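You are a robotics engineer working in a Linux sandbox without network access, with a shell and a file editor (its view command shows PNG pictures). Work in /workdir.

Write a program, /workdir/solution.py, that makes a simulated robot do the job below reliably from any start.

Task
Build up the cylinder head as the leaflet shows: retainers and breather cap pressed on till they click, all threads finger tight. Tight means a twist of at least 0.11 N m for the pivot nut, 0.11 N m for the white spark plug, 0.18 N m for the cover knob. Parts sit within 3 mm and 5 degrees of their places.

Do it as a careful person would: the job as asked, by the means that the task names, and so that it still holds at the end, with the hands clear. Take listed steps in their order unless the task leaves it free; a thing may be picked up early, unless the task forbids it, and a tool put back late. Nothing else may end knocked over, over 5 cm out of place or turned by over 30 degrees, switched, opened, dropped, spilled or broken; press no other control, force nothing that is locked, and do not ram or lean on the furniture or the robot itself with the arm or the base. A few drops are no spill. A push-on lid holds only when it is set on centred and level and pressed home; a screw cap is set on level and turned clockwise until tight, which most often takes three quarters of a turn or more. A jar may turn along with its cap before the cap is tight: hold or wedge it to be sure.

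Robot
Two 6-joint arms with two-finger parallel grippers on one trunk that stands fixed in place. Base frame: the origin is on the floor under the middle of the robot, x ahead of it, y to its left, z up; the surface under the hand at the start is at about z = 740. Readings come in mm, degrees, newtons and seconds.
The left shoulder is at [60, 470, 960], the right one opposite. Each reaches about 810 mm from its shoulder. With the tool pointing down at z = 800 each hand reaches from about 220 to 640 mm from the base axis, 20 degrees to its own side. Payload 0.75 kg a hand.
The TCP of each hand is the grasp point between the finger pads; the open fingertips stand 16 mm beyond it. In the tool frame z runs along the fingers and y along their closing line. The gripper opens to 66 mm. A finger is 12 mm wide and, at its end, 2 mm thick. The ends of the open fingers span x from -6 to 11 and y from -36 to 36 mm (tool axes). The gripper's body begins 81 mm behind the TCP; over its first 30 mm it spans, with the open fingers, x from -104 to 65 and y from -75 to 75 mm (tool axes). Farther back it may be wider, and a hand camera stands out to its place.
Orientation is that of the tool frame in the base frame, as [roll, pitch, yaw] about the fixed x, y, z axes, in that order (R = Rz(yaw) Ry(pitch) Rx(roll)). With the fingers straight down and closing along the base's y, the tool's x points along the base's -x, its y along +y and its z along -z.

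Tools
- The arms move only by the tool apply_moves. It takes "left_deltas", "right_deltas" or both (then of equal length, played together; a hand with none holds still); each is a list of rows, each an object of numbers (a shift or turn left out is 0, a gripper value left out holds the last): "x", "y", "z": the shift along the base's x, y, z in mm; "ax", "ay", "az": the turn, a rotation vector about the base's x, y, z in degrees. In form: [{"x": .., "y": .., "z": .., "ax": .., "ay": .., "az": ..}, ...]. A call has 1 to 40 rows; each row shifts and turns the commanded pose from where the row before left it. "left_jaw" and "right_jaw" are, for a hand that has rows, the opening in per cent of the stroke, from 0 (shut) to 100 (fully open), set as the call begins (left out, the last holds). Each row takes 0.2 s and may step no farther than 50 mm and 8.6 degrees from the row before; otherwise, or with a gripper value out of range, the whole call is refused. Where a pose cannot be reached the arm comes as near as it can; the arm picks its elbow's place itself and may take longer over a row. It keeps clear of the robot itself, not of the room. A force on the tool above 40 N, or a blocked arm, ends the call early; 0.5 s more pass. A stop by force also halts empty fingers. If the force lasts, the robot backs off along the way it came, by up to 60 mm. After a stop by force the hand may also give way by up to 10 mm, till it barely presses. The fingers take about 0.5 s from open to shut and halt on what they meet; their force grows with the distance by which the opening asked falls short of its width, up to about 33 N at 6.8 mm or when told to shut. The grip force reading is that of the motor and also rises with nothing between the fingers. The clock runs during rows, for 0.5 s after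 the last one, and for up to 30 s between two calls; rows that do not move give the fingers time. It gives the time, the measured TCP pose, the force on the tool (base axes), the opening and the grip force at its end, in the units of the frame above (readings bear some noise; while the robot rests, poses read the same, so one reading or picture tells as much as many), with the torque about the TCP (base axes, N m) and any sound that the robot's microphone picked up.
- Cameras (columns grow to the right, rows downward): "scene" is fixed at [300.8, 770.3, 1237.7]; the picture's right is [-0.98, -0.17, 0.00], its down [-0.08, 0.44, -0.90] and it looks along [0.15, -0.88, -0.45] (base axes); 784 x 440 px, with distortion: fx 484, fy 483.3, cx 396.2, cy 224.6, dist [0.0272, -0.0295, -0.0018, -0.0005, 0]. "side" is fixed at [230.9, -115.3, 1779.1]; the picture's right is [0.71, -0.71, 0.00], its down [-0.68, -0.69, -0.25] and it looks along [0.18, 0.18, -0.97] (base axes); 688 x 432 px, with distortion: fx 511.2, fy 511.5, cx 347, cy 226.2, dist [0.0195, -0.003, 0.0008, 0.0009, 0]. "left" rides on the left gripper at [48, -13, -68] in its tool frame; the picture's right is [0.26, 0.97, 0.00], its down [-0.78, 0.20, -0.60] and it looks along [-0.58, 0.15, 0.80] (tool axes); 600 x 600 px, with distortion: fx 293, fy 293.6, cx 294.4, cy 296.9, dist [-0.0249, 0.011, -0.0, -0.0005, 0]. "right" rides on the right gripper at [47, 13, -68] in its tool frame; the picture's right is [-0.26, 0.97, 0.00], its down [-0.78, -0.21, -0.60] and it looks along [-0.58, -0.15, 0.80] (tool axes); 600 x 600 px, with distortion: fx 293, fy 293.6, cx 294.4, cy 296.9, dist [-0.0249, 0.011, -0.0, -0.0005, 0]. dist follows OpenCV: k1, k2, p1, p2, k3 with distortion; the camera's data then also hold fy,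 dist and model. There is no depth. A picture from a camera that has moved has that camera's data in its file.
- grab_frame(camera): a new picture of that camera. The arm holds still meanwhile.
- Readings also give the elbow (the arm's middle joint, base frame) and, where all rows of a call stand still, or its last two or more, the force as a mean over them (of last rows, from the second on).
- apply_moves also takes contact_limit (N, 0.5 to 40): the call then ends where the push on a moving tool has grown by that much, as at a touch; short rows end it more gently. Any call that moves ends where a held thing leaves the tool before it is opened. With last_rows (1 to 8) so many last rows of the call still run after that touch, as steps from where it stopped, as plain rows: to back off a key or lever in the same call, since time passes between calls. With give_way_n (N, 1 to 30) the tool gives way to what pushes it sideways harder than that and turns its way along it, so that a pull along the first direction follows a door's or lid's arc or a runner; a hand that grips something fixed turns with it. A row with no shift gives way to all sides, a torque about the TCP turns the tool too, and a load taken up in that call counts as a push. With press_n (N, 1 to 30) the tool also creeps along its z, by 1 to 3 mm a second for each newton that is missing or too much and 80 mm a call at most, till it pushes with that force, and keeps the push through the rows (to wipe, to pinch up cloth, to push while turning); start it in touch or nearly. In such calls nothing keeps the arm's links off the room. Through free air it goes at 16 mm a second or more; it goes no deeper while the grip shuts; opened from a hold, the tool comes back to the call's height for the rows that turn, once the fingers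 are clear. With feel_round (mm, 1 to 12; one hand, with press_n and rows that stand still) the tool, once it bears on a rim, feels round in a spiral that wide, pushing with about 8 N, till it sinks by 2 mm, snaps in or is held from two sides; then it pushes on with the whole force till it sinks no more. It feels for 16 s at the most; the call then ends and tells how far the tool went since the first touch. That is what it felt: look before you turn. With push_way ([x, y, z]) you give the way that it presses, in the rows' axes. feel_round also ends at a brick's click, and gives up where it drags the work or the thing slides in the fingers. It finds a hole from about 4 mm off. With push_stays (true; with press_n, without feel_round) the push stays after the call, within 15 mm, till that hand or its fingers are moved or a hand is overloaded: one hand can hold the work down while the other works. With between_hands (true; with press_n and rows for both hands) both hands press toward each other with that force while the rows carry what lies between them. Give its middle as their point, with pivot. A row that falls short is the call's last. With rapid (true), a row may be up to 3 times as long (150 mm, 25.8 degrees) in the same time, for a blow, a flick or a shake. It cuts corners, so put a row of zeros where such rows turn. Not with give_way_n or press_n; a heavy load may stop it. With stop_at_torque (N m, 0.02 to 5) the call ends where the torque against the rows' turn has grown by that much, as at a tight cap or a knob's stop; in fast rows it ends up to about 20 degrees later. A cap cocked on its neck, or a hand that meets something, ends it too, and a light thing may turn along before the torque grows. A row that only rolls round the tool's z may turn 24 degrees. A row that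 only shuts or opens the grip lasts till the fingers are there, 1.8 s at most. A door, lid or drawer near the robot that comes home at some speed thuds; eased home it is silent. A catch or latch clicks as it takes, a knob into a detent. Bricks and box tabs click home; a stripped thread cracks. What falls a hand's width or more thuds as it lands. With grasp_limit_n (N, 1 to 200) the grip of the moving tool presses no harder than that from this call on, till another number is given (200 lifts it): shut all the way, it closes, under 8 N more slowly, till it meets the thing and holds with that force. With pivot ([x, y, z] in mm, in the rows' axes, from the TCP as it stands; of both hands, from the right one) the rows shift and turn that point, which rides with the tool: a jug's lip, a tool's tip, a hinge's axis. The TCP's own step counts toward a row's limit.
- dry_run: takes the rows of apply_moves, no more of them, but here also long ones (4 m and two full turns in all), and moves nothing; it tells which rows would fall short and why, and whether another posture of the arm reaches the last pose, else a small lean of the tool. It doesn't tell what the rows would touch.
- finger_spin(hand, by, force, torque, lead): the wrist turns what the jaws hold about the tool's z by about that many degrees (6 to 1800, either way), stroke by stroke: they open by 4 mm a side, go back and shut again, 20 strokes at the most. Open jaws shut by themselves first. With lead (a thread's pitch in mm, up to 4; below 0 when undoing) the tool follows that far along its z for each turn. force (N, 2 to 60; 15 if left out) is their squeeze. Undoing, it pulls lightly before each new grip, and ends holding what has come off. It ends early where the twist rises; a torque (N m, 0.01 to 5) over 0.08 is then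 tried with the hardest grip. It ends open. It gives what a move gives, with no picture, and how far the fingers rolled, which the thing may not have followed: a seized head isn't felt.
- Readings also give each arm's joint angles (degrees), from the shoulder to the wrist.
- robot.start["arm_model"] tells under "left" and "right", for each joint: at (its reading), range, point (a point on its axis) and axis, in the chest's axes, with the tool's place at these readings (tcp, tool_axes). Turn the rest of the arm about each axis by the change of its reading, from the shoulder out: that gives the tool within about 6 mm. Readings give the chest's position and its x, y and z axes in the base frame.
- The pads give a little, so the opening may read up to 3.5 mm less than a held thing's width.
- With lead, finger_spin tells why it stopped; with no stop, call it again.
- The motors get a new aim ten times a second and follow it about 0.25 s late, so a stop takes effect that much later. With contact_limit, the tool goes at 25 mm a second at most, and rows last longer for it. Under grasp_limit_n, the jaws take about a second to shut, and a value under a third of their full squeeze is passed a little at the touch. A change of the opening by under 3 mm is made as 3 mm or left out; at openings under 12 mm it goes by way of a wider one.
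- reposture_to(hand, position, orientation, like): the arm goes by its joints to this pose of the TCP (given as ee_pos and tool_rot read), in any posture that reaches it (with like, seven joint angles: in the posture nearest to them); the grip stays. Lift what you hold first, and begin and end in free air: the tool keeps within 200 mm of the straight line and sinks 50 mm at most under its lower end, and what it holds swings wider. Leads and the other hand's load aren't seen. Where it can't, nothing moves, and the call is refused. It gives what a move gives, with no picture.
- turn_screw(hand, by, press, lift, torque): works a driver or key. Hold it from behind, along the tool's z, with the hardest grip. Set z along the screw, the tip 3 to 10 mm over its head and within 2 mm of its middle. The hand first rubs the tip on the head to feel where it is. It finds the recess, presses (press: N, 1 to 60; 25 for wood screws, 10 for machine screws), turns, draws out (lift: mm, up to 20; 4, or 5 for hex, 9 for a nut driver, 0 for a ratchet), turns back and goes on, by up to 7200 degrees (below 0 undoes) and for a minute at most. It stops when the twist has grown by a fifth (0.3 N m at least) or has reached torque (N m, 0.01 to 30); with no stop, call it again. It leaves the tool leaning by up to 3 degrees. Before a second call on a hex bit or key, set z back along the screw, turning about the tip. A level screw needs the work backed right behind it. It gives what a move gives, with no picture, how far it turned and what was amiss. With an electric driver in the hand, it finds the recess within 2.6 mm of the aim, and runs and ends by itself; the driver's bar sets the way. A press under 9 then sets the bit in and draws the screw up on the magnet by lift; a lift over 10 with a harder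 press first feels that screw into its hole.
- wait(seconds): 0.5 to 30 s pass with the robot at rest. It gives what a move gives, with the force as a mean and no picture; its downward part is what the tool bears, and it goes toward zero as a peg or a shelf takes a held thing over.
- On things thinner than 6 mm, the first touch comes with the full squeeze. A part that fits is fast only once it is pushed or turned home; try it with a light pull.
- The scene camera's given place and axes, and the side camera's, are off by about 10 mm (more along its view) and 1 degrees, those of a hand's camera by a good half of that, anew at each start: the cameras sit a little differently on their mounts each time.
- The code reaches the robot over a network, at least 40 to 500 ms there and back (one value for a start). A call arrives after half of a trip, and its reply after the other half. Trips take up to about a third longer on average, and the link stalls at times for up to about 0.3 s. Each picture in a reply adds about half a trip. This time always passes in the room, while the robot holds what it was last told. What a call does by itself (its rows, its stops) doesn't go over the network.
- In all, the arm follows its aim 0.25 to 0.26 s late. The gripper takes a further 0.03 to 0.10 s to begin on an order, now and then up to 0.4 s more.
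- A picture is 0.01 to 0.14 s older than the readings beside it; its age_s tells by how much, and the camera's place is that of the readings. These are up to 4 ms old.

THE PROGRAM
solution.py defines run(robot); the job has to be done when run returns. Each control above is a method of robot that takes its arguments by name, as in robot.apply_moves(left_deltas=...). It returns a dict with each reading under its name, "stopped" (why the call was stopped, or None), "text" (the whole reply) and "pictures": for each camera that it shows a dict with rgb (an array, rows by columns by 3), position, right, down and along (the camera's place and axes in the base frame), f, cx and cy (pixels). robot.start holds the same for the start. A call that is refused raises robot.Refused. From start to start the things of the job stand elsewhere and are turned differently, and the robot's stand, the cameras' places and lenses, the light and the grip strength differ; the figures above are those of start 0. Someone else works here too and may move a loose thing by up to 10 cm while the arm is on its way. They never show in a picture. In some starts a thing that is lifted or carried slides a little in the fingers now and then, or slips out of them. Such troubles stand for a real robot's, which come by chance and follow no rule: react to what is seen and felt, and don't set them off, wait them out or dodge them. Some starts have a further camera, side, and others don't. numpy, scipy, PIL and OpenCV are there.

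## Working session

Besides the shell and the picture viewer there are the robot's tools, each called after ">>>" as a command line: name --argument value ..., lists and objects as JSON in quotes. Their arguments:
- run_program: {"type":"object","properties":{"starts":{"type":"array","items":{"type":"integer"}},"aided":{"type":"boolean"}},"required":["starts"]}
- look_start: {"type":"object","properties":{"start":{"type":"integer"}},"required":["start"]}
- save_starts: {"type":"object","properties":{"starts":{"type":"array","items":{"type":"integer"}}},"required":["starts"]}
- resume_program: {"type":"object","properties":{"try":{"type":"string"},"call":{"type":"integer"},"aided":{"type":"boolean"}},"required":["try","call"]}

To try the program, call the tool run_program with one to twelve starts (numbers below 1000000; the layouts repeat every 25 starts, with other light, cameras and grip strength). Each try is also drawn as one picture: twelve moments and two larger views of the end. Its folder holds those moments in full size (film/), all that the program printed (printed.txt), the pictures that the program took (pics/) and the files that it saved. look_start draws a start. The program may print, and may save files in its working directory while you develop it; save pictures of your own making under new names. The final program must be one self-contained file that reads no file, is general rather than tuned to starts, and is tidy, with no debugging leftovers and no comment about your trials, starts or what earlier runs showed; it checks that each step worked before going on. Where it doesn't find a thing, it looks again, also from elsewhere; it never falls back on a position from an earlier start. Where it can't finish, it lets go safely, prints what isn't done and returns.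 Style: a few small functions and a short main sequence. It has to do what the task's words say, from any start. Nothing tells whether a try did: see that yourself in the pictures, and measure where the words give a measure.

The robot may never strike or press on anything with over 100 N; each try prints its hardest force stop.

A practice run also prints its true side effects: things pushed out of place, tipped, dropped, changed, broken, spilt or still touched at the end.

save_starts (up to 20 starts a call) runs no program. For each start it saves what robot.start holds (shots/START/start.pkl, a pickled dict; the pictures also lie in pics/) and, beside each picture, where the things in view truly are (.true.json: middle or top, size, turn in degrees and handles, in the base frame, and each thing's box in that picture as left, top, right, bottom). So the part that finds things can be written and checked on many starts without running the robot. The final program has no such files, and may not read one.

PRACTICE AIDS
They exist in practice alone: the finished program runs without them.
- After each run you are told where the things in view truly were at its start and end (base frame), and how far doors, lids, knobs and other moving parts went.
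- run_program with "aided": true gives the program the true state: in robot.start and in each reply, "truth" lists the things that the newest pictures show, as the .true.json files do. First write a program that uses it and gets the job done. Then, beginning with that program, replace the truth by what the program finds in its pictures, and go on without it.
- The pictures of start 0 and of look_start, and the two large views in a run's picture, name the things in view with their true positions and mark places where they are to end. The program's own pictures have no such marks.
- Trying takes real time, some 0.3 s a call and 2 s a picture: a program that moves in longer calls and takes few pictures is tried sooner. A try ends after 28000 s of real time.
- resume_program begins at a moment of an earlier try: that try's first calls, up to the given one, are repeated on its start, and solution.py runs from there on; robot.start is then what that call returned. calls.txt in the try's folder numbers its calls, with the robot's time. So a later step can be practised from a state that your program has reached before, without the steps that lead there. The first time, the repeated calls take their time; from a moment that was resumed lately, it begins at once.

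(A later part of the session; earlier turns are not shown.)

```bash
cd /workdir; cat src/world.py src/kin.py src/parts.py
```

```text
from sight import *

# ---------------------------------------------------------------- the work
# Work frame: the origin is on the board under the middle of the head, x points to the leaflet.

BOARD_SIZE, BOARD_MIDDLE, BOARD_THICK = (309, 721), (-30.1, 0), 10
TABLE_HEIGHT = 740
SIDES = (20, -20)

# size, middle, corner radius, bottom and top
BLOCKS = [(BOARD_SIZE, BOARD_MIDDLE, 0, -BOARD_THICK, 0), ((32.6, 82.6), (80.3, 175.5), 4, 0, 29.5),
          ((39.7, 90.9), (82.5, -176.3), 4, 0, 21), ((34.4, 34.4), (18.2, -165.6), 4, 0, 11.3),
          ((8, 120), (-52.5, -165), 0, 0, 8), ((8, 120), (-97.5, -165), 0, 0, 8),
          ((159.5, 163.5), (0, 0), 5, 0, 11), ((141.6, 100.4), (0, 0), 18.5, 11, 90), ((98, 94), (18, 0), 18.5, 90, 98)]
TUB = prism(plate((320, 250), 0, -BOARD_THICK, (250, -560)), 85)
TABLE = prism(plate((2000, 3000), 0, -500, (780, 0)), -BOARD_THICK)

BLUE, YELLOW, CORK, RED, BLACK, WHITE, STEEL = range(7)


def fixtures(more_solids=(), more_rims=()):
    """The board with its print, the holders and the bare head."""
    solids = [prism(plate(size, radius, bottom, middle), top) for size, middle, radius, bottom, top in BLOCKS]
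    solids += [post(7.4, 98, 118, (18, 0))]
    for y in SIDES:
        solids += [post(5.5, 98, 128, (18, y)), post(3.8, 128, 147, (18, y)), post(2.6, 104, 127, (-4, y))]
    rims = [ring(11.6, 98, (-54.2, 0)), ring(7.9, 98, (-54.2, 0)), plate((77.2, 71.5), 7.4, 104, (18, 0)),
            ring(7.2, 21, (82.5, -150.6)), ring(3.1, 21, (82.5, -205.8)), ring(4.7, 11.3, (18.2, -165.6))]
    prints = [ring(13.9, 0, (x, y)) for x in (-125, -65) for y in (150, 200)]
    prints += [ring(11.8, 0, (x, 270.1)) for x in (-124.7, -65)]
    prints += [plate((66.8, 25.3), 5, 0, (3.5, y)) for y in (150, 200)]
    prints += [plate((167.2, 172.2), 5, 0), plate((107.2, 104.2), 5, 0, (-15.2, -285.7))]
    return Shape([*solids, *more_solids], [*rims, *more_rims], prints, step=4)


@cache
def floor_map():
    heights = np.full((1600, 1600), -BOARD_THICK, np.float32)
    for size, middle, radius, _, top in BLOCKS:
        cv2.fillConvexPoly(heights, np.int32(np.rint(2 * plate(size, radius, 0, middle)[:, 1::-1] + 800)), top)
    return heights


def floor_height(xy):
    """The height of what a thing would rest on there."""
    cells = np.rint(2 * xy[..., :2] + 800).astype(int).clip(0, 1599)
    return floor_map()[cells[..., 0], cells[..., 1]].astype(float)


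class Relief:
    """A height map of convex bodies on the table, also widened by several margins."""

    CELL, SIZE, MARGINS = 1.5, np.array([640, 1000]), np.float32([-1.5, 0, 1.5, 3, 4.5, 7.5, 12, 24])

    def __init__(self, bodies):
        top, sky = np.full(self.SIZE, -BOARD_THICK, np.float32), 1e6 * Z
        for corners in bodies:
            window = tuple(slice(low, high + 1) for low, high in zip(self.cells(corners.min(0)), self.cells(corners.max(0))))
            xy = (np.mgrid[window].reshape(2, -1).T - self.SIZE / 2) * self.CELL
            height = sky[2] * (1 - entry(faces(corners), sky, np.c_[xy, np.zeros(len(xy))] - sky))
            top[window] = np.maximum(top[window], height.reshape(top[window].shape))
        layers = [cv2.erode(top, None), top]
        for k in range(round(self.MARGINS[-1] / self.CELL)):
            layers.append(cv2.dilate(layers[-1], cv2.getStructuringElement((cv2.MORPH_RECT, cv2.MORPH_CROSS)[k % 2], (3, 3))))
        self.tops = np.array([layers[round(margin / self.CELL) + 1].ravel() for margin in self.MARGINS])

    def cells(self, points):
        return np.rint(points[..., :2] / self.CELL + self.SIZE / 2).astype(int).clip(0, self.SIZE - 1)

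    def room(self, points):
        """How far, at the least, each set of points keeps from the bodies; negative where it cuts in."""
        cells = self.cells(points) @ (self.SIZE[1], 1)
        return np.max([np.minimum((points[..., 2] - top[cells]).min(-1), margin) for top, margin in zip(self.tops, self.MARGINS)], 0)


def find_board(pictures):
    """The rough pose of the work frame in the base frame, from the board's green."""
    grid = np.dstack([*np.mgrid[0:1000:8, -1000:1000:8], np.full((125, 250), TABLE_HEIGHT + BOARD_THICK)])
    green, seen = np.zeros((2, *grid.shape[:2]), np.float32)
    for picture in pictures:
        points = apply(inv(picture.pose), grid)
        r, g, b = sample(cv2.blur(np.float32(picture.rgb), (3, 3)), picture.pixels(points)).transpose(2, 0, 1) + 4
        shown = picture.shows(points.reshape(-1, 3)).reshape(seen.shape)
        green += shown * (g > 1.27 * r) * (g > b) * (b > 0.7 * g)
        seen += shown * (g > 0.4 * np.percentile(picture.rgb, 90))
    vote, fits = green / np.maximum(np.maximum(seen, green), 1), []
    for yaw in np.arange(-30, 30.1, 1.5):
        cells = np.dstack(np.mgrid[-440:441:8, -440:441:8]) @ turn(yaw * Z)[:2, :2]
        inside = (np.abs(cells - BOARD_MIDDLE) < np.divide(BOARD_SIZE, 2)).all(2) & (np.abs(cells) > 80).any(2)
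        score = cv2.filter2D(vote, -1, np.float32(inside), borderType=cv2.BORDER_CONSTANT)
        score = cv2.GaussianBlur(score, (0, 0), 2)
        fits.append((score.max(), yaw, grid.reshape(-1, 3)[score.argmax()]))
    score, yaw, place = max(fits, key=lambda found: found[0] * (1 - (found[1] / 100) ** 2))
    return pose(place, turn(yaw * Z)) if score > 300 else None
from world import *

# ---------------------------------------------------------------- the arms' build

UPPER, FORE, HAND, BEND = 305.86, 300.0, 199.7, 11.236
LIMITS = np.array([(-170, 170), (-100, 66), (16, 170), (-165, 165), (10, 121), (-170, 170)])
DOWN = np.diag([-1.0, 1, -1])
STROKE = 66.0
FINGER_TIP = np.array([(-1.32, -0.1, 14.7), (8.43, 0.04, 15), (8.28, 1.9, 15), (-1.3, 1.9, 14.7)])
FINGER_ROOT = np.array([(-13.83, 3.4, -20), (15.03, 3.85, -20), (15.3, 17.28, -20), (-13.8, 17.3, -20)])


def forward(q):
    """The tool's pose, from the shoulder, at these joint angles."""
    waist = turn(q[0] * Z)
    fore = waist @ turn((q[1] + q[2]) * Y)
    tool = fore @ turn(q[3] * Z) @ turn(q[4] * Y) @ turn(q[5] * Z)
    return pose(UPPER * waist @ turn((q[1] + BEND) * Y) @ Z + FORE * fore @ Z + HAND * tool @ Z, tool)


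def inverse(tool):
    """Joint angles for poses from the shoulder; beyond reach the elbow is dead straight, which is past its limit."""
    x, y, z = np.moveaxis(tool[..., :3, 3] - HAND * tool[..., :3, 2], -1, 0)
    elbow = np.arccos(np.clip((x * x + y * y + z * z - UPPER ** 2 - FORE ** 2) / (2 * UPPER * FORE), -1, 1))
    waist, upper = np.arctan2(y, x), np.arctan2(np.hypot(x, y), z) - np.arctan2(FORE * np.sin(elbow), UPPER + FORE * np.cos(elbow))
    m = Rotation.from_euler("yz", np.stack([upper + elbow, waist], -1)).inv().as_matrix() @ tool[..., :3, :3]
    wrist = np.arctan2(m[..., 1, 2], m[..., 0, 2]), np.arccos(m[..., 2, 2].clip(-1, 1)), np.arctan2(m[..., 2, 1], -m[..., 2, 0])
    return np.degrees(np.stack([waist, upper, elbow, *wrist], -1)) + (0, -BEND, BEND, 0, 0, 0)


def allowed(q, margin=0):
    margin = margin * np.array([1, 0.5, 1, 1, 1, 1])
    return ((LIMITS[:, 0] + margin < q) & (q < LIMITS[:, 1] - margin)).all(-1)


def fingers(gap, length=1.0, margin=0.0):
    """Corners of both fingers; `length` 1 reaches 35 mm back from the tips."""
    corners = np.vstack([FINGER_TIP, FINGER_TIP + length * (FINGER_ROOT - FINGER_TIP)])
    corners = corners + margin * np.array([(-1, -1, 1), (1, -1, 1), (1, 1, 1), (-1, 1, 1)] * 2)
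    return [(corners + gap / 2 * Y) * (1, s, 1) for s in (1, -1)]


def finger_outline(gap):
    pairs = ((0, 4), (0, 1), (2, 6))
    return Shape([], lines=[finger[[a, b]] for finger in fingers(gap, 0.9) for a, b in pairs], step=1.0)


class Calibration:
    """Kalman filter of what one arm's readings leave out.

    State: the work's place and turn (4), the camera's seat (6), steady (6) and passing (6) joint errors.
    """

    PRIOR = np.r_[25, 25, 3, 3, 5, 5, 8, 0.7, 0.7, 0.7, 1.5, 1, 1, 3, 2.5, 4, np.zeros(6)]
    PLAY = np.array([0.1, 0.12, 0.12, 0.25, 0.25, 0.3])

    def __init__(self, work, mount):
        self.work, self.mount, self.q = work, mount, None
        self.state, self.spread = np.zeros(22), np.diag(self.PRIOR ** 2)

    def base(self, state=None):
        """The shoulder's pose in the work frame."""
        s = self.state if state is None else state
        return inv(self.work @ pose(s[:3], turn(s[3] * Z)))

    def offset(self, state=None):
        s = self.state if state is None else state
        return s[10:16] + s[16:]

    def tool(self, q, state=None):
        return self.base(state) @ forward(q + self.offset(state))

    def seat(self, state=None):
        return self.mount @ nudge((self.state if state is None else state)[4:10])

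    def travel(self, q):
        """The passing errors fade as the joints move."""
        way = 1e3 if self.q is None else np.abs(q - self.q) + 0.1 * np.abs(q - self.q).max()
        keep = np.r_[np.ones(16), np.exp(-(way + 0.3) / 12) * np.ones(6)]
        self.q, self.state = q, self.state * keep
        self.spread = keep[:, None] * self.spread * keep + np.diag((1 - keep ** 2) * np.r_[np.zeros(16), self.PLAY] ** 2)

    def follow(self, motion):
        """The board has made this motion."""
        self.work = inv(self.base()) @ motion @ self.base() @ self.work

    def loosen(self, mm):
        """The board may have shifted by about that much."""
        self.spread = self.spread + np.diag(np.r_[mm, mm, 0, mm / 4, np.zeros(18)] ** 2)

    def learn(self, picture, shape, frame_of, least=0):
        """Correct the state from a shape that stands at frame_of(state) before the camera.

        Gives the share of it that was found, or a half where too little of it is in view.
        """
        root = np.linalg.cholesky(self.spread + 1e-9 * np.eye(22))
        views, x, fits = [(picture, shape)], np.zeros(22), []

        def place(x):
            return [frame_of(self.state + root @ x)]

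        found = list(linearise(views, place, x))
        if not found or len(found[0][1]) < 40:
            return 0.5
        doubt = np.median(norm(found[0][4], axis=(1, 2)))
        for attempt in range(4 if doubt > 10 else 1):
            if doubt > 4:
                x = search(views, place, x, np.geomspace(doubt, 3, int(doubt ** 0.4) + 7), attempt)
            fits.append(fit(views, place, x, (7, 4, 2, 2)))
            if fits[-1][2] > max(least, 0.65):
                break
        x, information, share = max(fits, key=lambda result: result[2])
        if share > max(least, np.interp(doubt, (6, 15), (0.45, 0.62))):
            self.state, self.spread = self.state + root @ x, root @ inv(information) @ root.T
        return share
from kin import *

# ---------------------------------------------------------------- the parts
# A part's frame has its origin in the middle of its underside.

UPRIGHT, FLIPPED, LYING, ON_EDGE = (turn(degrees * X) for degrees in (0, 180, 90, -90))
Grip = namedtuple("Grip", "frame width fee")


@dataclass(eq=False)
class Kind:
    name: str
    pieces: list            # corners and colour of each convex piece
    rims: list
    rests: list             # the ways it may come to lie
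    grips: list
    clear: float            # heights over its place: clear of all on the head,
    ledge: float            # caught, being off centre,
    loose: float = 0        # and resting loosely
    lean: float = 54        # of the hand, at the most, when it goes in
    topple: float = 0       # tilt from which it falls back to rest
    turns: int = 24         # how often in a full turn it looks the same
    twins: tuple = ()       # axes of the half turns after which it looks nearly the same
    reversible: bool = False
    coiled: bool = False    # only its outline tells its pose
    weight: float = 0       # height of its centre of mass over its middle
    click: tuple = None     # height of its top and the fingers' gap, for pressing it on
    thread: tuple = None    # pitch, and height and width of where the fingers turn it

    def __post_init__(self):
        solids, self.tints = [corners for corners, _ in self.pieces], np.array([tint for _, tint in self.pieces])
        low, high = np.vstack(solids).min(0), np.vstack(solids).max(0)
        self.middle, self.size, self.breadth = (low + high) / 2, norm(high - low), min(high - low)
        self.shape = Shape(solids, self.rims, step=1 + (self.size > 120))
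        self.shape.rows[:, 12] *= not self.coiled
        self.sketch = Shape(solids, self.rims, step=min(self.size, 2.5 * self.breadth + 15) / 12)
        corners = self.shape.corners[ConvexHull(self.shape.corners).vertices]
        self.hull = np.vstack([self.sketch.skin[:, :3], corners[::1 + (self.turns > 6)]])
        self.long = X if self.turns < 3 else Z

    def alike(self, frame):
        """The poses that can't be told from this one."""
        ends = [frame, frame @ about(self.middle, 180 * X)][:1 + self.reversible]
        return np.array([end @ pose(rotation=turn(360 * k / self.turns * Z)) for end in ends for k in range(self.turns)])

    def nearest(self, frame, other):
        """Of the poses that can't be told from this one, that which is turned most like the other."""
        frame = min(self.alike(frame), key=lambda like: norm((like - other)[:3, :3]))
        return frame @ pose(rotation=turn(turn_vector(inv(frame) @ other) * Z * (self.turns > 6)))

    def lowest(self, frame):
        return apply(frame, self.hull)[:, 2].min()


def hexagon(across, bottom, top):
    return post(across / 3 ** 0.5, bottom, top, sides=6)


def lathe(*profile):
    return np.vstack([ring(radius, z) for radius, z in profile])


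def bore(radius, top):
    return [ring(radius, top), ring(radius, 0)[::-1]]


def band(outer, inner, top):
    """A flat loop as convex pieces."""
    pairs = zip(outer, inner, np.roll(outer, 1, 0), np.roll(inner, 1, 0))
    return [prism(np.array(corners), top) for corners in pairs]


def grips(middle, width, headings=(0,), roll=0, fee=0):
    """The fingers close along the y of a grip's frame."""
    return [Grip(pose(middle, turn(roll * X) @ turn(heading * Z)), width, fee) for heading in headings]


SPRING = Kind("valve spring", [(lathe((8.5, 0), (9.5, 1), (9.5, 20), (8.5, 21)), BLUE)], bore(7.5, 21), [UPRIGHT, LYING],
              grips((0, 0, 15), 19) + grips((0, 0, 10.5), 21, roll=90, fee=12), clear=35, ledge=32, topple=24, reversible=True, coiled=True)
RETAINER = Kind("spring retainer", [(post(10.2, 0, 6.7), BLACK)], bore(4.1, 6.7), [UPRIGHT, LYING],
                grips((0, 0, 6.3), 20), clear=13, ledge=9.7, loose=1, topple=44, reversible=True, click=(7.5, 12.5))
ROD = Kind("push rod", [(lathe((1, 0), (2.6, 0.8), (3.5, 2.5), (3.5, 91.5), (2.6, 93.2), (1, 94)), STEEL)], [], [LYING],
           grips((0, 0, 85), 6.5), clear=61, ledge=57.5, lean=72, reversible=True)
ROCKER = Kind("rocker arm", [(prism(np.vstack([ring(5.4, 0, (-21.8, 0)), ring(7.7, 0, (23.5, 0))]), 10), STEEL),
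                             (prism(np.vstack([ring(8.5, 0), ring(5, 0, (-12, 0), 4), ring(5, 0, (12, 0), 4)]), 10), STEEL),
                             (lathe((5.5, 10), (4.1, 12.2), (1.5, 13.3)) + 24 * X, STEEL)],
              [ring(4.5, 10), ring(5.2, 0)[::-1], ring(5.6, 10, (24, 0)), ring(5.1, 0, (24, 0))[::-1]], [UPRIGHT, LYING, ON_EDGE],
              grips((2, 0, 6.5), 16.4, (0, 180)) + grips((4, 0, 5), 10, (0, 180), roll=90)
              + grips((-19, 0, 6), 11.4, (0, 180), fee=8) + grips((21, 0, 6), 15.2, (0, 180), fee=8), clear=23, ledge=19.8, topple=46, turns=1, twins=(X, Y, Z))
NUT = Kind("pivot nut", [(hexagon(13.6, 1.2, 12.6), YELLOW), (post(8.3, 0, 1.2), YELLOW)], bore(4.3, 12.6), [UPRIGHT, FLIPPED, LYING],
           grips((0, 0, 8.5), 13.5) + grips((0, 0, 7), 15.7, (30,), fee=8), clear=13, ledge=9.8, loose=8, topple=22, turns=6,
           twins=(X,), thread=(1.25, 9.6, 13.5))
PLUG = Kind("spark plug", [(post(6.7, 1, 17.5), STEEL), (post(9.2, 17.5, 25.4), STEEL), (hexagon(20.9, 25.4, 35.3), STEEL),
                           (lathe((5.9, 35.3), (5.7, 65), (4.3, 68.5)), WHITE), (post(3.1, 68.5, 76.2), STEEL)], [], [turn(95 * X)],
            grips((0, 0, 44), 11.5, (0, 15, 30, 45)) + grips((0, 0, 60), 11, (0, 15, 30, 45), fee=6) + grips((0, 0, 10), 13.2, (0, 15, 30, 45), fee=6),
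            clear=20, ledge=16.6, loose=3.6, lean=100, turns=6, weight=-10, thread=(1.25, 31, 21))
GASKET = Kind("gasket", [(piece, CORK) for piece in band(plate((98, 94), 18, 0), plate((80, 76), 9, 0), 4)], [], [UPRIGHT],
              [grip for x, y, heading in ((-40.5, 38.5, 45), (-27, 42.5, 0), (0, 42.5, 0), (27, 42.5, 0), (40.5, 38.5, -45), (44.5, 0, 90))
               for grip in grips((x, y, 3.5), 9, (heading, heading + 180))], clear=58, ledge=5, turns=2)
COVER = Kind("rocker cover", [(prism(plate((87, 82.2), 11.7, 3), 53.5), RED), (prism(plate((98, 94), 17.6, 0), 3), RED),
                              (prism(plate((65, 35.5), 8.5, 53.5, (6.5, 0)), 65), RED)],
             [ring(3.2, 65), ring(4.6, 65, (28, 0))], [UPRIGHT], grips((0, 0, 60.5), 35, (0, 180)), clear=54, ledge=2.5, turns=1, twins=(Z,))
KNOB = Kind("cover knob", [(post(13.3, 65, 76), BLACK), (post(6, 59.5, 65), STEEL), (post(2.6, 0, 59.5), STEEL)], [], [turn(82 * X)],
            grips((0, 0, 69.5), 26) + grips((0, 0, 48), 5.2, fee=6), clear=60, ledge=57, loose=6, lean=100, weight=12, thread=(1.0, 70, 26))
CAP = Kind("breather cap", [(lathe((8.8, 9.3), (8.8, 21.3), (6.6, 24)), YELLOW), (lathe((3.3, 0), (4.2, 1.5), (4.2, 9.3)), STEEL)], [],
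           [LYING], grips((0, 0, 16), 17.5) + grips((0, 0, 12), 24, roll=90, fee=12), clear=12, ledge=9.3, loose=0.8, lean=100, weight=4, click=(24, 0))


@dataclass(eq=False)
class Part:
    kind: Kind
    goal: np.ndarray
    pose: np.ndarray = None     # None while it isn't known
    last_seen: np.ndarray = None
    holder: np.ndarray = None   # its pose in the holder, if it comes in one
    perched: bool = False       # in a holder or on the head, not lying on the ground
    sure: bool = False          # more than one view has told how it lies
    placed: bool = False
    done: bool = False
    fixture: bool = False
    awkward: bool = False       # it lay out of easy reach

    def solids(self):
        return [] if self.pose is None or self.fixture else moved(self.kind.shape.solids, self.pose)

    def bodies(self):
        return [] if self.pose is None or self.fixture else [apply(self.pose, corners) for corners in self.kind.shape.bodies]

    def middle(self):
        return apply(self.pose, self.kind.middle)

    def seat(self):
        return lifted(self.goal, self.kind.loose)

    def lose(self):
        self.last_seen = self.last_seen if self.pose is None else self.middle()
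        self.pose, self.perched, self.sure, self.placed = None, False, False, False


def parts_list():
    """In the leaflet's order."""
    pairs = [(SPRING, -4, 96), (RETAINER, -4, 118.5), (ROD, 42, 38), (ROCKER, 18, 128.5), (NUT, 18, 138.6)]
    singles = [(PLUG, -54.2, 81.4), (GASKET, 18, 98), (COVER, 18, 102), (KNOB, 18, 110), (CAP, 46, 157.7)]
    parts = [Part(kind, pose((x, y, z))) for kind, x, z in pairs for y in SIDES]
    for part, y in zip((part for part in parts if part.kind is ROD), (150, 200)):
        part.pose = part.holder = pose((80.3, y, 0))
        part.perched = True
    return parts + [Part(kind, pose((x, 0, z))) for kind, x, z in singles]
```

```bash
cd /workdir; cat src/find.py
```

```text
from parts import *

# ---------------------------------------------------------------- finding things

BOARD_COLOUR = np.float32([0.5, 0.72, 0.637])
SHEET = pose((0, 0, -BOARD_THICK), np.c_[-Y, (0.5, 0, 0.866), (-0.866, 0, 0.5)])
SHEET_REDS = np.vstack([ring(9, 0, (-36, 66), 8), ring(8, 0, (83, 147), 8), ring(16, 0, (121, 55), 12)])
SHEET_EDGES = Shape([prism(plate((420, 300), 0, -2, (0, 152)), 0)], [plate((69, 67), 0, 0, (121, 48))], step=4)
STAND = np.vstack([apply(SHEET, SHEET_EDGES.corners), plate((1, 440), 0, -BOARD_THICK, (190, 0))])


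def depth_map(picture, solids):
    """For each pixel its ray, and how deep in the picture that meets one of the solids."""
    height, width = picture.rgb.shape[:2]
    grid = np.float32(np.mgrid[1.5:width:4, 1.5:height:4].T)
    matrix = np.vstack([np.c_[np.diag(picture.focal), picture.centre], Z])
    flat = cv2.undistortPoints(grid.reshape(-1, 1, 2), matrix, picture.dist)[:, 0]
    rays = np.c_[flat, np.ones(len(flat))] @ picture.pose[:3, :3].T
    depth = np.min([entry(solid, picture.pose[:3, 3], rays) for solid in solids] + [np.full(len(rays), 3000)], 0)
    return (cv2.resize(np.float32(a).reshape(*grid.shape[:2], -1), (width, height)) for a in (rays, depth))


def ground(picture, rays):
    """Masks of the pixels that should show bare board and bare table."""
    eye = picture.pose[:3, 3]
    reach = [(eye[2] - z) / np.maximum(-rays[..., 2], 1e-3) for z in (0, -BOARD_THICK)]
    top, low = ((np.abs(eye[:2] + rays[..., :2] * t[..., None] - BOARD_MIDDLE) - np.divide(BOARD_SIZE, 2)).max(2) for t in reach)
    free = cv2.erode(np.uint8(picture.depth > reach[0] - 1), np.ones((3, 3))) > 0
    return free & (top < -1), free & (top > 1) & (low > 1) & (low < 170) & (picture.depth < reach[1] + 5)


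def log_colour(picture, board):
    """Colour in logarithms, balanced on the board's green."""
    rgb = cv2.GaussianBlur(np.float32(picture.rgb), (0, 0), 1) + 4
    green = rgb[..., 1] > 1.2 * rgb[..., 0]
    green &= board if (green & board).sum() > 500 else green
    return np.log(rgb * BOARD_COLOUR / (np.median(rgb[green], 0) if green.any() else 150 * BOARD_COLOUR))


def study(picture, solids):
    """Note, for each pixel, how far off the known things are and how much it looks like each of the parts' colours."""
    rays, picture.depth = depth_map(picture, solids + picture.hands)
    board, table = ground(picture, rays)
    colour = log_colour(picture, board)
    red, blue = colour[..., 0] - colour[..., 1], colour[..., 2] - colour[..., 1]
    odd = colour - board[..., None] * np.log(BOARD_COLOUR)
    off_hue = np.hypot(odd[..., 0] - odd[..., 1], odd[..., 2] - odd[..., 1])
    bare, light = board | table, 0
    for blur, spread in ((75, 1.0), (37, 0.3), (25, 0.15)):
        weight = np.float32(bare * np.exp(-(off_hue / 0.12) ** 2 - ((odd[..., 1] - light) / spread) ** 2))
        total, count = (cv2.blur(cv2.blur(a, (blur, blur)), (blur, blur)) for a in (weight * odd[..., 1], weight))
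        light = (total + 0.01 * light) / (count + 0.01)
    shade = colour[..., 1] - light
    glare = board & (unit(rays)[..., 2] < -0.93) & (np.hypot(red, blue) < 0.17) & (shade < 0.25)
    maps = [cv2.dilate((blue - 0.17) / 0.1, np.ones((3, 3))), np.minimum((-blue - 0.3) / 0.12, (0.27 - red) / 0.07),
            np.min([(red - 0.19) / 0.06, (0.45 - red) / 0.06, (-blue - 0.18) / 0.08], 0), (red - 0.42) / 0.2,
            np.where(glare & (shade > -0.75), 0.4, bare * np.minimum((-shade - 0.65) / 0.25, (0.28 - np.abs(red - 0.03)) / 0.08)),
            bare * np.minimum((shade - np.where(board, -0.2, 0.03)) / 0.1, (0.22 - np.hypot(red, blue)) / 0.08)]
    unusual = np.maximum(off_hue / 0.12, np.abs(odd[..., 1] - light) / 0.17) - 1
    maps.append(bare * np.maximum(np.minimum(unusual, -np.max(maps[YELLOW:BLACK], 0)), -0.6))
    picture.tints = np.clip(maps, -1, 1).astype(np.float16)
    picture.tints[:WHITE, picture.rgb.min(2) > 235] = 0


def hide(picture, solids):
    """Take what these solids cover out of a studied picture."""
    _, depth = depth_map(picture, solids)
    covered = cv2.dilate(np.uint8(depth < picture.depth), np.ones((3, 3))) > 0
    picture.depth = np.minimum(picture.depth, depth)
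    picture.tints[:, covered] = np.minimum(picture.tints[:, covered], 0)


def spot(picture, points):
    """Pixels of points in the camera's frame, their rows and columns, and whether nothing known hides them."""
    uv = picture.pixels(points)
    u, v = (np.clip(np.rint(uv[..., k]).astype(int), 0, picture.rgb.shape[1 - k] - 1) for k in (0, 1))
    inside = (np.abs(uv[..., 0] - u) < 1) & (np.abs(uv[..., 1] - v) < 1) & (points[..., 2] > 15)
    return uv, v, u, inside & (points[..., 2] < picture.depth[v, u] + 4)


def find_leaflet(pictures):
    """The pose of the leaflet's foot, from its red drawings; None where they don't show."""
    frames = np.array([pose((x, y, 0), turn(yaw * Z)) for x in range(140, 271, 10) for y in range(-200, 201, 10) for yaw in range(-18, 19, 3)])
    score = 0
    for picture in pictures:
        _, v, u, seen = spot(picture, apply_each(inv(picture.pose) @ frames @ SHEET, SHEET_REDS))
        score = score + (seen * np.float32(picture.tints[RED, v, u])).mean(1)

    def place(x):
        return frames[score.argmax()] @ nudge((8 * x[0], 8 * x[1], 0, 0, 0, 3 * x[2]))

    x, _, _ = fit([(p, SHEET_EDGES) for p in pictures], lambda x: [inv(p.pose) @ place(x) @ SHEET for p in pictures], np.zeros(3), (14, 8, 4))
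    return place(x) if score.max() > 0.4 else None


def resting(kind, places, turns):
    """Poses with the part's middle over each place, set down on what is there, and by how much each would rock."""
    frames = np.tile(np.eye(4), (len(places), 1, 1))
    frames[:, :3, :3] = turns
    frames[:, :3, 3] = np.c_[places, np.zeros(len(places))] - turns @ kind.middle
    points = apply_each(frames, kind.hull)
    gap = points[..., 2] - floor_height(points)
    frames[:, 2, 3] -= gap.min(1)
    gap -= gap.min(1, keepdims=True)
    lever = points[..., :2] - apply_each(frames, kind.middle + [kind.weight * Z])[..., :2]
    rock = np.max([np.where(lever @ way[:2] > -1, gap, 99).min(1) for way in ring(1, 0, sides=6)], 0)
    return frames, rock


def settled(kind, frame):
    """The pose into which a part falls from this one, on flat ground."""
    up = frame[2, :3]
    ups = [like[:3, :3] @ rest[2] * (1.4 if rest is kind.rests[0] else 1) for like in kind.alike(np.eye(4)) for rest in kind.rests]
    near = max(ups, key=lambda other: other @ up)
    rotation = frame[:3, :3] @ turn(unit(np.cross(near, up)) * angle(near, up))
    return resting(kind, apply(frame, kind.middle)[None, :2], rotation[None])[0][0]


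def likeness(picture, kind, frames, blur):
    """For each pose the evidence in a picture, from -1 to 1, and how much of the part would show."""
    views, skin, rows = inv(picture.pose) @ frames, kind.sketch.skin, kind.sketch.rows
    eyes = inv(views)[:, :3, 3]

    def facing(points, normals):
        return eyes @ normals.T - (points * normals).sum(1)

    def mean(values, weights):
        return np.bincount(n, values * weights, len(frames)) / (np.bincount(n, weights, len(frames)) + 1e-9)

    area = facing(skin[:, :3], skin[:, 3:6])
    n, k = np.nonzero(area > 0)
    _, v, u, seen = spot(picture, apply_each(views, skin[:, :3])[n, k])
    colour, shown = (mean(seen * a, area[n, k]) for a in (picture.tints[kind.tints[skin[k, 6].astype(int)], v, u], 1))
    f1, f2 = (facing(rows[:, :3], rows[:, i:i + 3]) > 0 for i in (6, 9))
    n, k = np.nonzero((f1 != f2) | (f1 & (rows[:, 12] != Shape.SMOOTH)))
    points, ways = np.einsum("nij,nkj->kni", views[n, :3, :3], rows[k, :6].reshape(-1, 2, 3))
    uv, _, _, seen = spot(picture, points + views[n, :3, 3])
    miss = picture.misfit(uv, picture.pixels(points + ways + views[n, :3, 3]) - uv)
    scale = 1.5 + blur * picture.focal[0] / views[n, 2, 3].clip(30)
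    return (colour + mean(seen * (1 - 2 * np.minimum(miss / scale, 1)), rows[k, 13])) / 2, shown


def evidence(pictures, kind, frames, blur):
    """Mean likeness over the pictures, in which the nearer count more."""
    total, weight = np.zeros(len(frames)), 0.4
    for picture in pictures:
        near = 150 / np.maximum(norm(frames[:, :3, 3] - picture.pose[:3, 3], axis=1), 120)
        like, shown = likeness(picture, kind, frames, blur)
        total, weight = total + near * like, weight + near * shown
    return total / weight


def sightings(pictures, kind, middle, reach):
    """Places round a middle where, seen from above, the colours lie as the part's would; best first."""
    grid = np.dstack(np.meshgrid(*[np.arange(m - r, m + r + 1, 2.0) for m, r in zip(middle, reach)], indexing="ij"))
    points = np.dstack([grid, floor_height(grid) + min(kind.breadth / 2.5, 30)])
    total, count = 0, 0.4
    for picture in pictures:
        _, v, u, seen = spot(picture, apply(inv(picture.pose), points))
        total, count = total + seen * np.float32(picture.tints[:, v, u]), count + seen
    votes, skin, half, score = np.float32(total / count), kind.shape.skin, int(kind.size / 4) + 1, -1
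    for yaw in range(0, 360, 15):
        cells = np.rint((skin[:, :3] - kind.middle) @ (turn(yaw * Z) @ kind.rests[0])[:2].T / 2).astype(int) + half
        stamps = np.zeros((len(votes), 2 * half + 1, 2 * half + 1), np.float32)
        stamps[kind.tints[skin[:, 6].astype(int)], cells[:, 0], cells[:, 1]] = 1
        score = np.maximum(score, sum(cv2.filter2D(votes[k], -1, stamps[k] / stamps.sum(), borderType=cv2.BORDER_CONSTANT) for k in set(kind.tints)))
    peaks = (score >= cv2.dilate(score, np.ones((9, 9)))) & (score > 0.03)
    found = []
    for place in grid[peaks][np.argsort(-score[peaks])]:
        if all(norm(place - other) > kind.size / 6 + 10 for other in found):
            found.append(place)
    return found


def best_views(pictures, point, count=3):
    def worth(picture):
        points = apply(inv(picture.pose), point + ring(12, 3, sides=8))
        return spot(picture, points)[3].mean() / norm(points[0])

    return [picture for picture in sorted(pictures, key=worth, reverse=True)[:count] if worth(picture) > 0]


def climb(pictures, kind, places, turns, blurs, keep):
    """Random hill climbing from each of these poses, of which fewer go on at each stage."""
    rng, propped = np.random.default_rng(0), 25 if kind.size > 45 else 7
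    for blur, count in zip(blurs, keep):
        tries = max(5, 200 // len(places))
        kin = np.repeat(np.arange(len(places)), tries)
        shake = blur * rng.normal(size=(len(kin), 5)) * rng.choice((0, 0.3, 1), (len(kin), 5))
        shake[::tries] = 0
        places, turns = places[kin] + 0.7 * shake[:, :2], Rotation.from_rotvec(shake[:, 2:] * 3 / kind.size) * turns[kin]
        frames, rock = resting(kind, places, turns.as_matrix())
        usual = np.abs(frames[:, 2, 2] - kind.rests[0][2, 2]) < 0.4
        score = evidence(pictures, kind, frames, blur) - np.minimum(rock / (propped + 10 * blur), 3 / propped) + 0.04 * usual
        best = score.reshape(-1, tries).argmax(1) + np.arange(0, len(kin), tries)
        best = best[np.argsort(-score[best])[:count]]
        places, turns = places[best], turns[best]
    return score[best[0]], frames[best[0]]


def match(pictures, kind, place):
    """The evidence for the part lying about there, and its likeliest pose."""
    pictures = best_views(pictures, np.r_[place, floor_height(place) + 5])
    leans = (0, 0.35, -0.35) if np.ptp(floor_height(place + ring(kind.size / 2, 0)[:, :2])) else (0,)
    turns = Rotation.from_matrix([turn(yaw * Z) @ turn(np.degrees(lean) * np.cross(Z, rest @ kind.long) + 0) @ rest
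                                  for rest in kind.rests for lean in leans for yaw in range(0, 360, 20)])
    places = np.tile(place, (len(turns), 1))
    score, frame = climb(pictures, kind, places, turns, np.geomspace(2 + kind.size / 25, 1, 6), (40, 24, 12, 6, 3, 1))
    return compare(pictures, kind, frame) if score > -0.1 else (score, frame)


def compare(pictures, kind, frame):
    """The likeliest of a pose and those that look much like it: end for end, or rolled over."""
    if kind in (COVER, GASKET):
        changes = [turn(yaw * Z) for yaw in range(0, 360, 90)]
    else:
        rolls = range(0, 360, 90) if kind.turns < 3 else range(0, 360 // kind.turns, 20)
        changes = [turn(flip * Y) @ turn(roll * kind.long) for flip in (0, 180) for roll in rolls]
    shifts = np.outer(np.array([0, -1, 1]) * min(kind.size / 6, 10), frame[:3, :3] @ kind.long)
    places = np.repeat(apply(frame, kind.middle) + shifts, len(changes), 0)[:, :2]
    turns = Rotation.from_matrix(np.tile(frame[:3, :3] @ changes, (len(shifts), 1, 1)))
    return climb(pictures, kind, places, turns, (2.5, 2, 1.4, 1, 0.6), (12, 6, 3, 2, 1))


def filled(picture):
    """A picture that shows only the springs, as solid blots."""
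    colour, blots = log_colour(picture, False), np.zeros_like(picture.rgb)
    blue = cv2.morphologyEx(np.uint8(colour[..., 2] - colour[..., 1] > 0.2), cv2.MORPH_OPEN, np.ones((2, 2)))
    for outline in cv2.findContours(cv2.morphologyEx(blue, cv2.MORPH_CLOSE, np.ones((9, 9))), cv2.RETR_EXTERNAL, cv2.CHAIN_APPROX_SIMPLE)[0]:
        cv2.fillConvexPoly(blots, cv2.convexHull(outline), (200, 200, 200))
    return picture.repainted(blots)


def refit(kind, frame, pictures, spread, axes=None, wide=False):
    """A pose near `frame` fitted to the pictures' edges, and the share of them that were found.

    How large the part seems tells little of how far off it is, so its scale is left free.
    """
    middle = pose(kind.middle)
    axes = pose(apply(frame, kind.middle)) if axes is None else axes
    views, x = [(filled(picture) if kind.coiled else picture, kind.shape) for picture in pictures], np.zeros(7)

    def at(x):
        return axes @ nudge(x[:6] * spread) @ inv(axes) @ frame

    def place(x):
        scaled = at(x) @ middle @ pose(rotation=np.eye(3) * (1 + x[6] * min(0.05, 1.5 / kind.size))) @ inv(middle)
        return [inv(picture.pose) @ scaled for picture in pictures]

    if wide:
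        x = search(views, place, x, np.geomspace(25, 3, 9))
    x, _, share = fit(views, place, x, (8, 5, 3, 2))
    return kind.nearest(at(x), frame), share


def track(kind, frame, pictures, spread, leeway, usual=0.75, axes=None):
    """Like refit; but where less than the usual share is found, the part may have shifted by the leeway. Tells whether it has."""
    near = refit(kind, frame, pictures, spread, axes)
    far = refit(kind, frame, pictures, leeway, axes, wide=True) if near[1] < usual - 0.1 else near
    return (*far, True) if far[1] > max(near[1] + 0.1 / len(pictures), 0.5) else (*near, False)


def polish(kind, frame, pictures):
    """Like refit, for a resting part; one that stands on flat ground is set dead level."""
    axis = frame[:3, 2]
    up = Z if kind is ROCKER else Z * np.sign(axis[2])
    level = angle(axis, up) < 14 and (kind is GASKET or not np.ptp(floor_height(apply(frame, kind.hull))))
    if level:
        frame = about(apply(frame, kind.middle), unit(np.cross(axis, up)) * angle(axis, up)) @ frame
    for _ in range(2):
        frame = resting(kind, apply(frame, kind.middle)[None, :2], frame[None, :3, :3])[0][0]
        frame, share = refit(kind, frame, pictures, (2, 2, 0.1, 0.05, 0.05, 8) if level else (2, 2, 0.3, 3, 3, 5))
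    if kind.turns > 6 and not level:
        frame = frame @ pose(rotation=turn(bearing(frame[2, :2]) * Z))
    return frame, share


def decide(kind, frame, pictures):
    """The best of a pose and its twins, each polished; one that lies as such parts do has a head start."""
    def worth(frame):
        usual = min(abs(frame[2, 2] - rest[2, 2]) for rest in kind.rests) < 0.5
        support = np.concatenate([picture.support(kind.shape, inv(picture.pose) @ frame) for picture in pictures] + [[0]])
        return support.mean() + evidence(pictures, kind, frame[None], 0.6)[0] + 0.11 * usual

    centre = kind.shape.skin[:, :3].mean(0)
    fits = [polish(kind, frame @ about(centre, 180 * axis), pictures) for axis in (0 * X, *kind.twins)]
    return max(fits, key=lambda found: worth(found[0]))


def overlap(a, b):
    """Whether two (kind, pose) take up the same room."""
    return any((depth_outside(moved(k1.shape.solids, f1), apply(f2, k2.sketch.skin[:, :3])) < 2).mean() > 0.25
               for (k1, f1), (k2, f2) in ((a, b), (b, a)))


def allot(leads, wanted):
    """Of the (evidence, kind, pose) leads those that fit together best, at most as many of each kind as are wanted."""
    if not leads:
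        return []
    rows = [[lead[1] is kind for lead in leads] for kind in wanted]
    clashes = [np.isin(np.arange(len(leads)), pair) for pair in itertools.combinations(range(len(leads)), 2)
               if overlap(leads[pair[0]][1:], leads[pair[1]][1:])]
    limits = LinearConstraint(np.array(rows + clashes, float), 0, [*wanted.values()] + [1] * len(clashes))
    worth = [score * kind.size ** 0.25 for score, kind, _ in leads]
    chosen = milp(-np.array(worth), constraints=limits, integrality=1, bounds=(0, 1)).x > 0.5
    return sorted(itertools.compress(leads, chosen), key=lambda lead: -lead[0])


class Scene:
    """What stands where, as far as it is known."""

    GROUPS = [COVER], [GASKET], [SPRING, NUT, CAP], [KNOB, PLUG, ROCKER, RETAINER, ROD]
    LOOKALIKES = {NUT: CAP, RETAINER: KNOB}

    def __init__(self, deck):
        self.fixtures, self.parts, self.refuted = fixtures(), parts_list(), []
        self.table, self.tub, self.deck, self.stand = TABLE, TUB, deck, STAND * (1, 1.6, 1) + 170 * X
        self.home, self.leaflet_found = np.eye(4), False    # home: where the board stood at first

    @property
    def furniture(self):
        return [faces(corners) for corners in (self.table, self.tub, self.deck)]

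    @property
    def leaflet(self):
        return faces(self.stand)

    def follow(self, motion):
        """The board has made this motion; what touches the table has stayed behind."""
        back = inv(motion)
        self.home, self.refuted = back @ self.home, []
        self.table, self.tub, self.deck, self.stand = (apply(back, corners) for corners in (self.table, self.tub, self.deck, self.stand))
        for part in self.parts:
            if part.pose is not None and part.kind.lowest(part.pose) < 3 - BOARD_THICK:
                part.pose, part.sure = settled(part.kind, back @ part.pose), False

    def relief(self, *but):
        bodies = [body for part in self.parts if part not in but for body in part.bodies()]
        return Relief([*self.fixtures.bodies, self.tub, self.deck, self.stand, *bodies])

    def part_solids(self, *but):
        return [solid for part in self.parts if part not in but for solid in part.solids()]

    def obstacles(self, *but):
        return [*self.fixtures.solids, *self.furniture, self.leaflet, *self.part_solids(*but)]

    def screen(self, picture, part):
        """Note in a picture all that may hide this part."""
        picture.blind = moved(picture.hands + self.obstacles(part), inv(picture.pose))

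    def take_in(self, cover):
        """Once the cover is on, the cameras go by it, and what goes into it follows it."""
        self.fixtures, cover.fixture = fixtures(cover.bodies(), [apply(cover.pose, rim) for rim in cover.kind.rims]), True
        for part in self.parts[self.parts.index(cover) + 1:]:
            part.goal = pose((cover.pose @ inv(cover.goal) @ part.goal)[:3, 3])

    def place_leaflet(self, pictures):
        for picture in pictures:
            picture.blind = moved(picture.hands + self.fixtures.solids, inv(picture.pose))
            study(picture, self.fixtures.solids + self.furniture)
        found = find_leaflet(pictures)
        if found is not None:
            self.stand, self.leaflet_found = apply(found, STAND), True

    def leads(self, kind, pictures, places, least):
        """Evidence, kind and pose for each place at which such a part may lie."""
        for place in places:
            score, frame = match(pictures, kind, place)
            middle = apply(frame, kind.middle)
            if score > 0 and (floor_height(middle) >= 0 or middle[0] > self.table[:, 0].min()):
                frame, share = decide(kind, frame, best_views(pictures, middle))
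                doubts = sum(other is kind and norm(middle - where) < 15 for other, where in self.refuted)
                doubts += 2 * (self.leaflet_found and depth_outside([self.leaflet], apply(frame, kind.hull)).min() < -7)
                note("lead", kind, frame, score, share)  # dev
                score = (score + 0.4 * (share - 0.7)) * 0.6 ** doubts
                if score > least:
                    yield score, kind, frame

    def locate(self, parts, pictures, middle=(20, 0), reach=(240, 450), hints=(), least=0.02):
        """Look for these parts in the pictures; one that isn't there is left without a pose."""
        for part in parts:
            part.lose()
        for picture in pictures:
            study(picture, [*self.fixtures.solids, *self.furniture, self.leaflet])
            hide(picture, self.part_solids())
            self.screen(picture, None)
        for group in self.GROUPS:
            wanted, leads = Counter(part.kind for part in parts if part.kind in group), []
            for kind, count in wanted.items():
                places = sightings(pictures, kind, middle, reach)[:2 if hints else 4 + count]
                leads += self.leads(kind, pictures, [*hints, *places], least)
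            for score, kind, frame in allot(leads, wanted):
                part = next(part for part in parts if part.kind is kind and part.pose is None)
                part.pose = frame
                part.score = score  # dev
                for picture in pictures:
                    hide(picture, part.solids())

    def shows(self, part, picture, frame, share):
        """Whether a fit that found this share of the edges is borne out by the picture's colours and clearer edges."""
        study(picture, self.obstacles(part))
        like, shown = likeness(picture, part.kind, frame[None], 1)
        return share + 2 * like[0] / max(shown[0], 0.1) > 0.5

    def refute(self, part):
        """What was taken for this part may be something else."""
        part.lose()
        self.refuted.append((part.kind, part.last_seen))

    def relocate(self, part, pictures, reach, hints=()):
        """Look for a part round where it was last seen, minding that a lookalike may be what lies there."""
        part.lose()
        rivals = {other: other.pose for other in self.parts
                  if other.kind is self.LOOKALIKES.get(part.kind) and not other.perched and not other.sure}
        self.locate([part, *rivals], pictures, part.last_seen[:2], (reach, reach), hints, least=0.12)
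        for other, former in rivals.items():
            other.pose = other.pose if part.pose is None and other.pose is not None else former

    def confirm(self, part, picture):
        """Check in a close picture that the part lies where and how it was believed to."""
        kind, former = part.kind, part.pose
        if part.perched or part.sure:
            sink, rock = (0.3, 1) if part.perched else (0.1, 0.3)
            part.pose, share, _ = track(kind, former, [picture], (1, 1, sink, rock, rock, 3), (5, 5, 12 * sink, 8 * rock, 8 * rock, 15))
            if not self.shows(part, picture, part.pose, share):
                self.refute(part)
        else:
            self.relocate(part, [picture], 20 + kind.size / 2, [part.middle()[:2]])
            part.sure = part.pose is not None and norm(turn_vector(inv(former) @ kind.nearest(part.pose, former))) < 35
            if not part.sure:
                part.lose()
        return part.pose is not None
```

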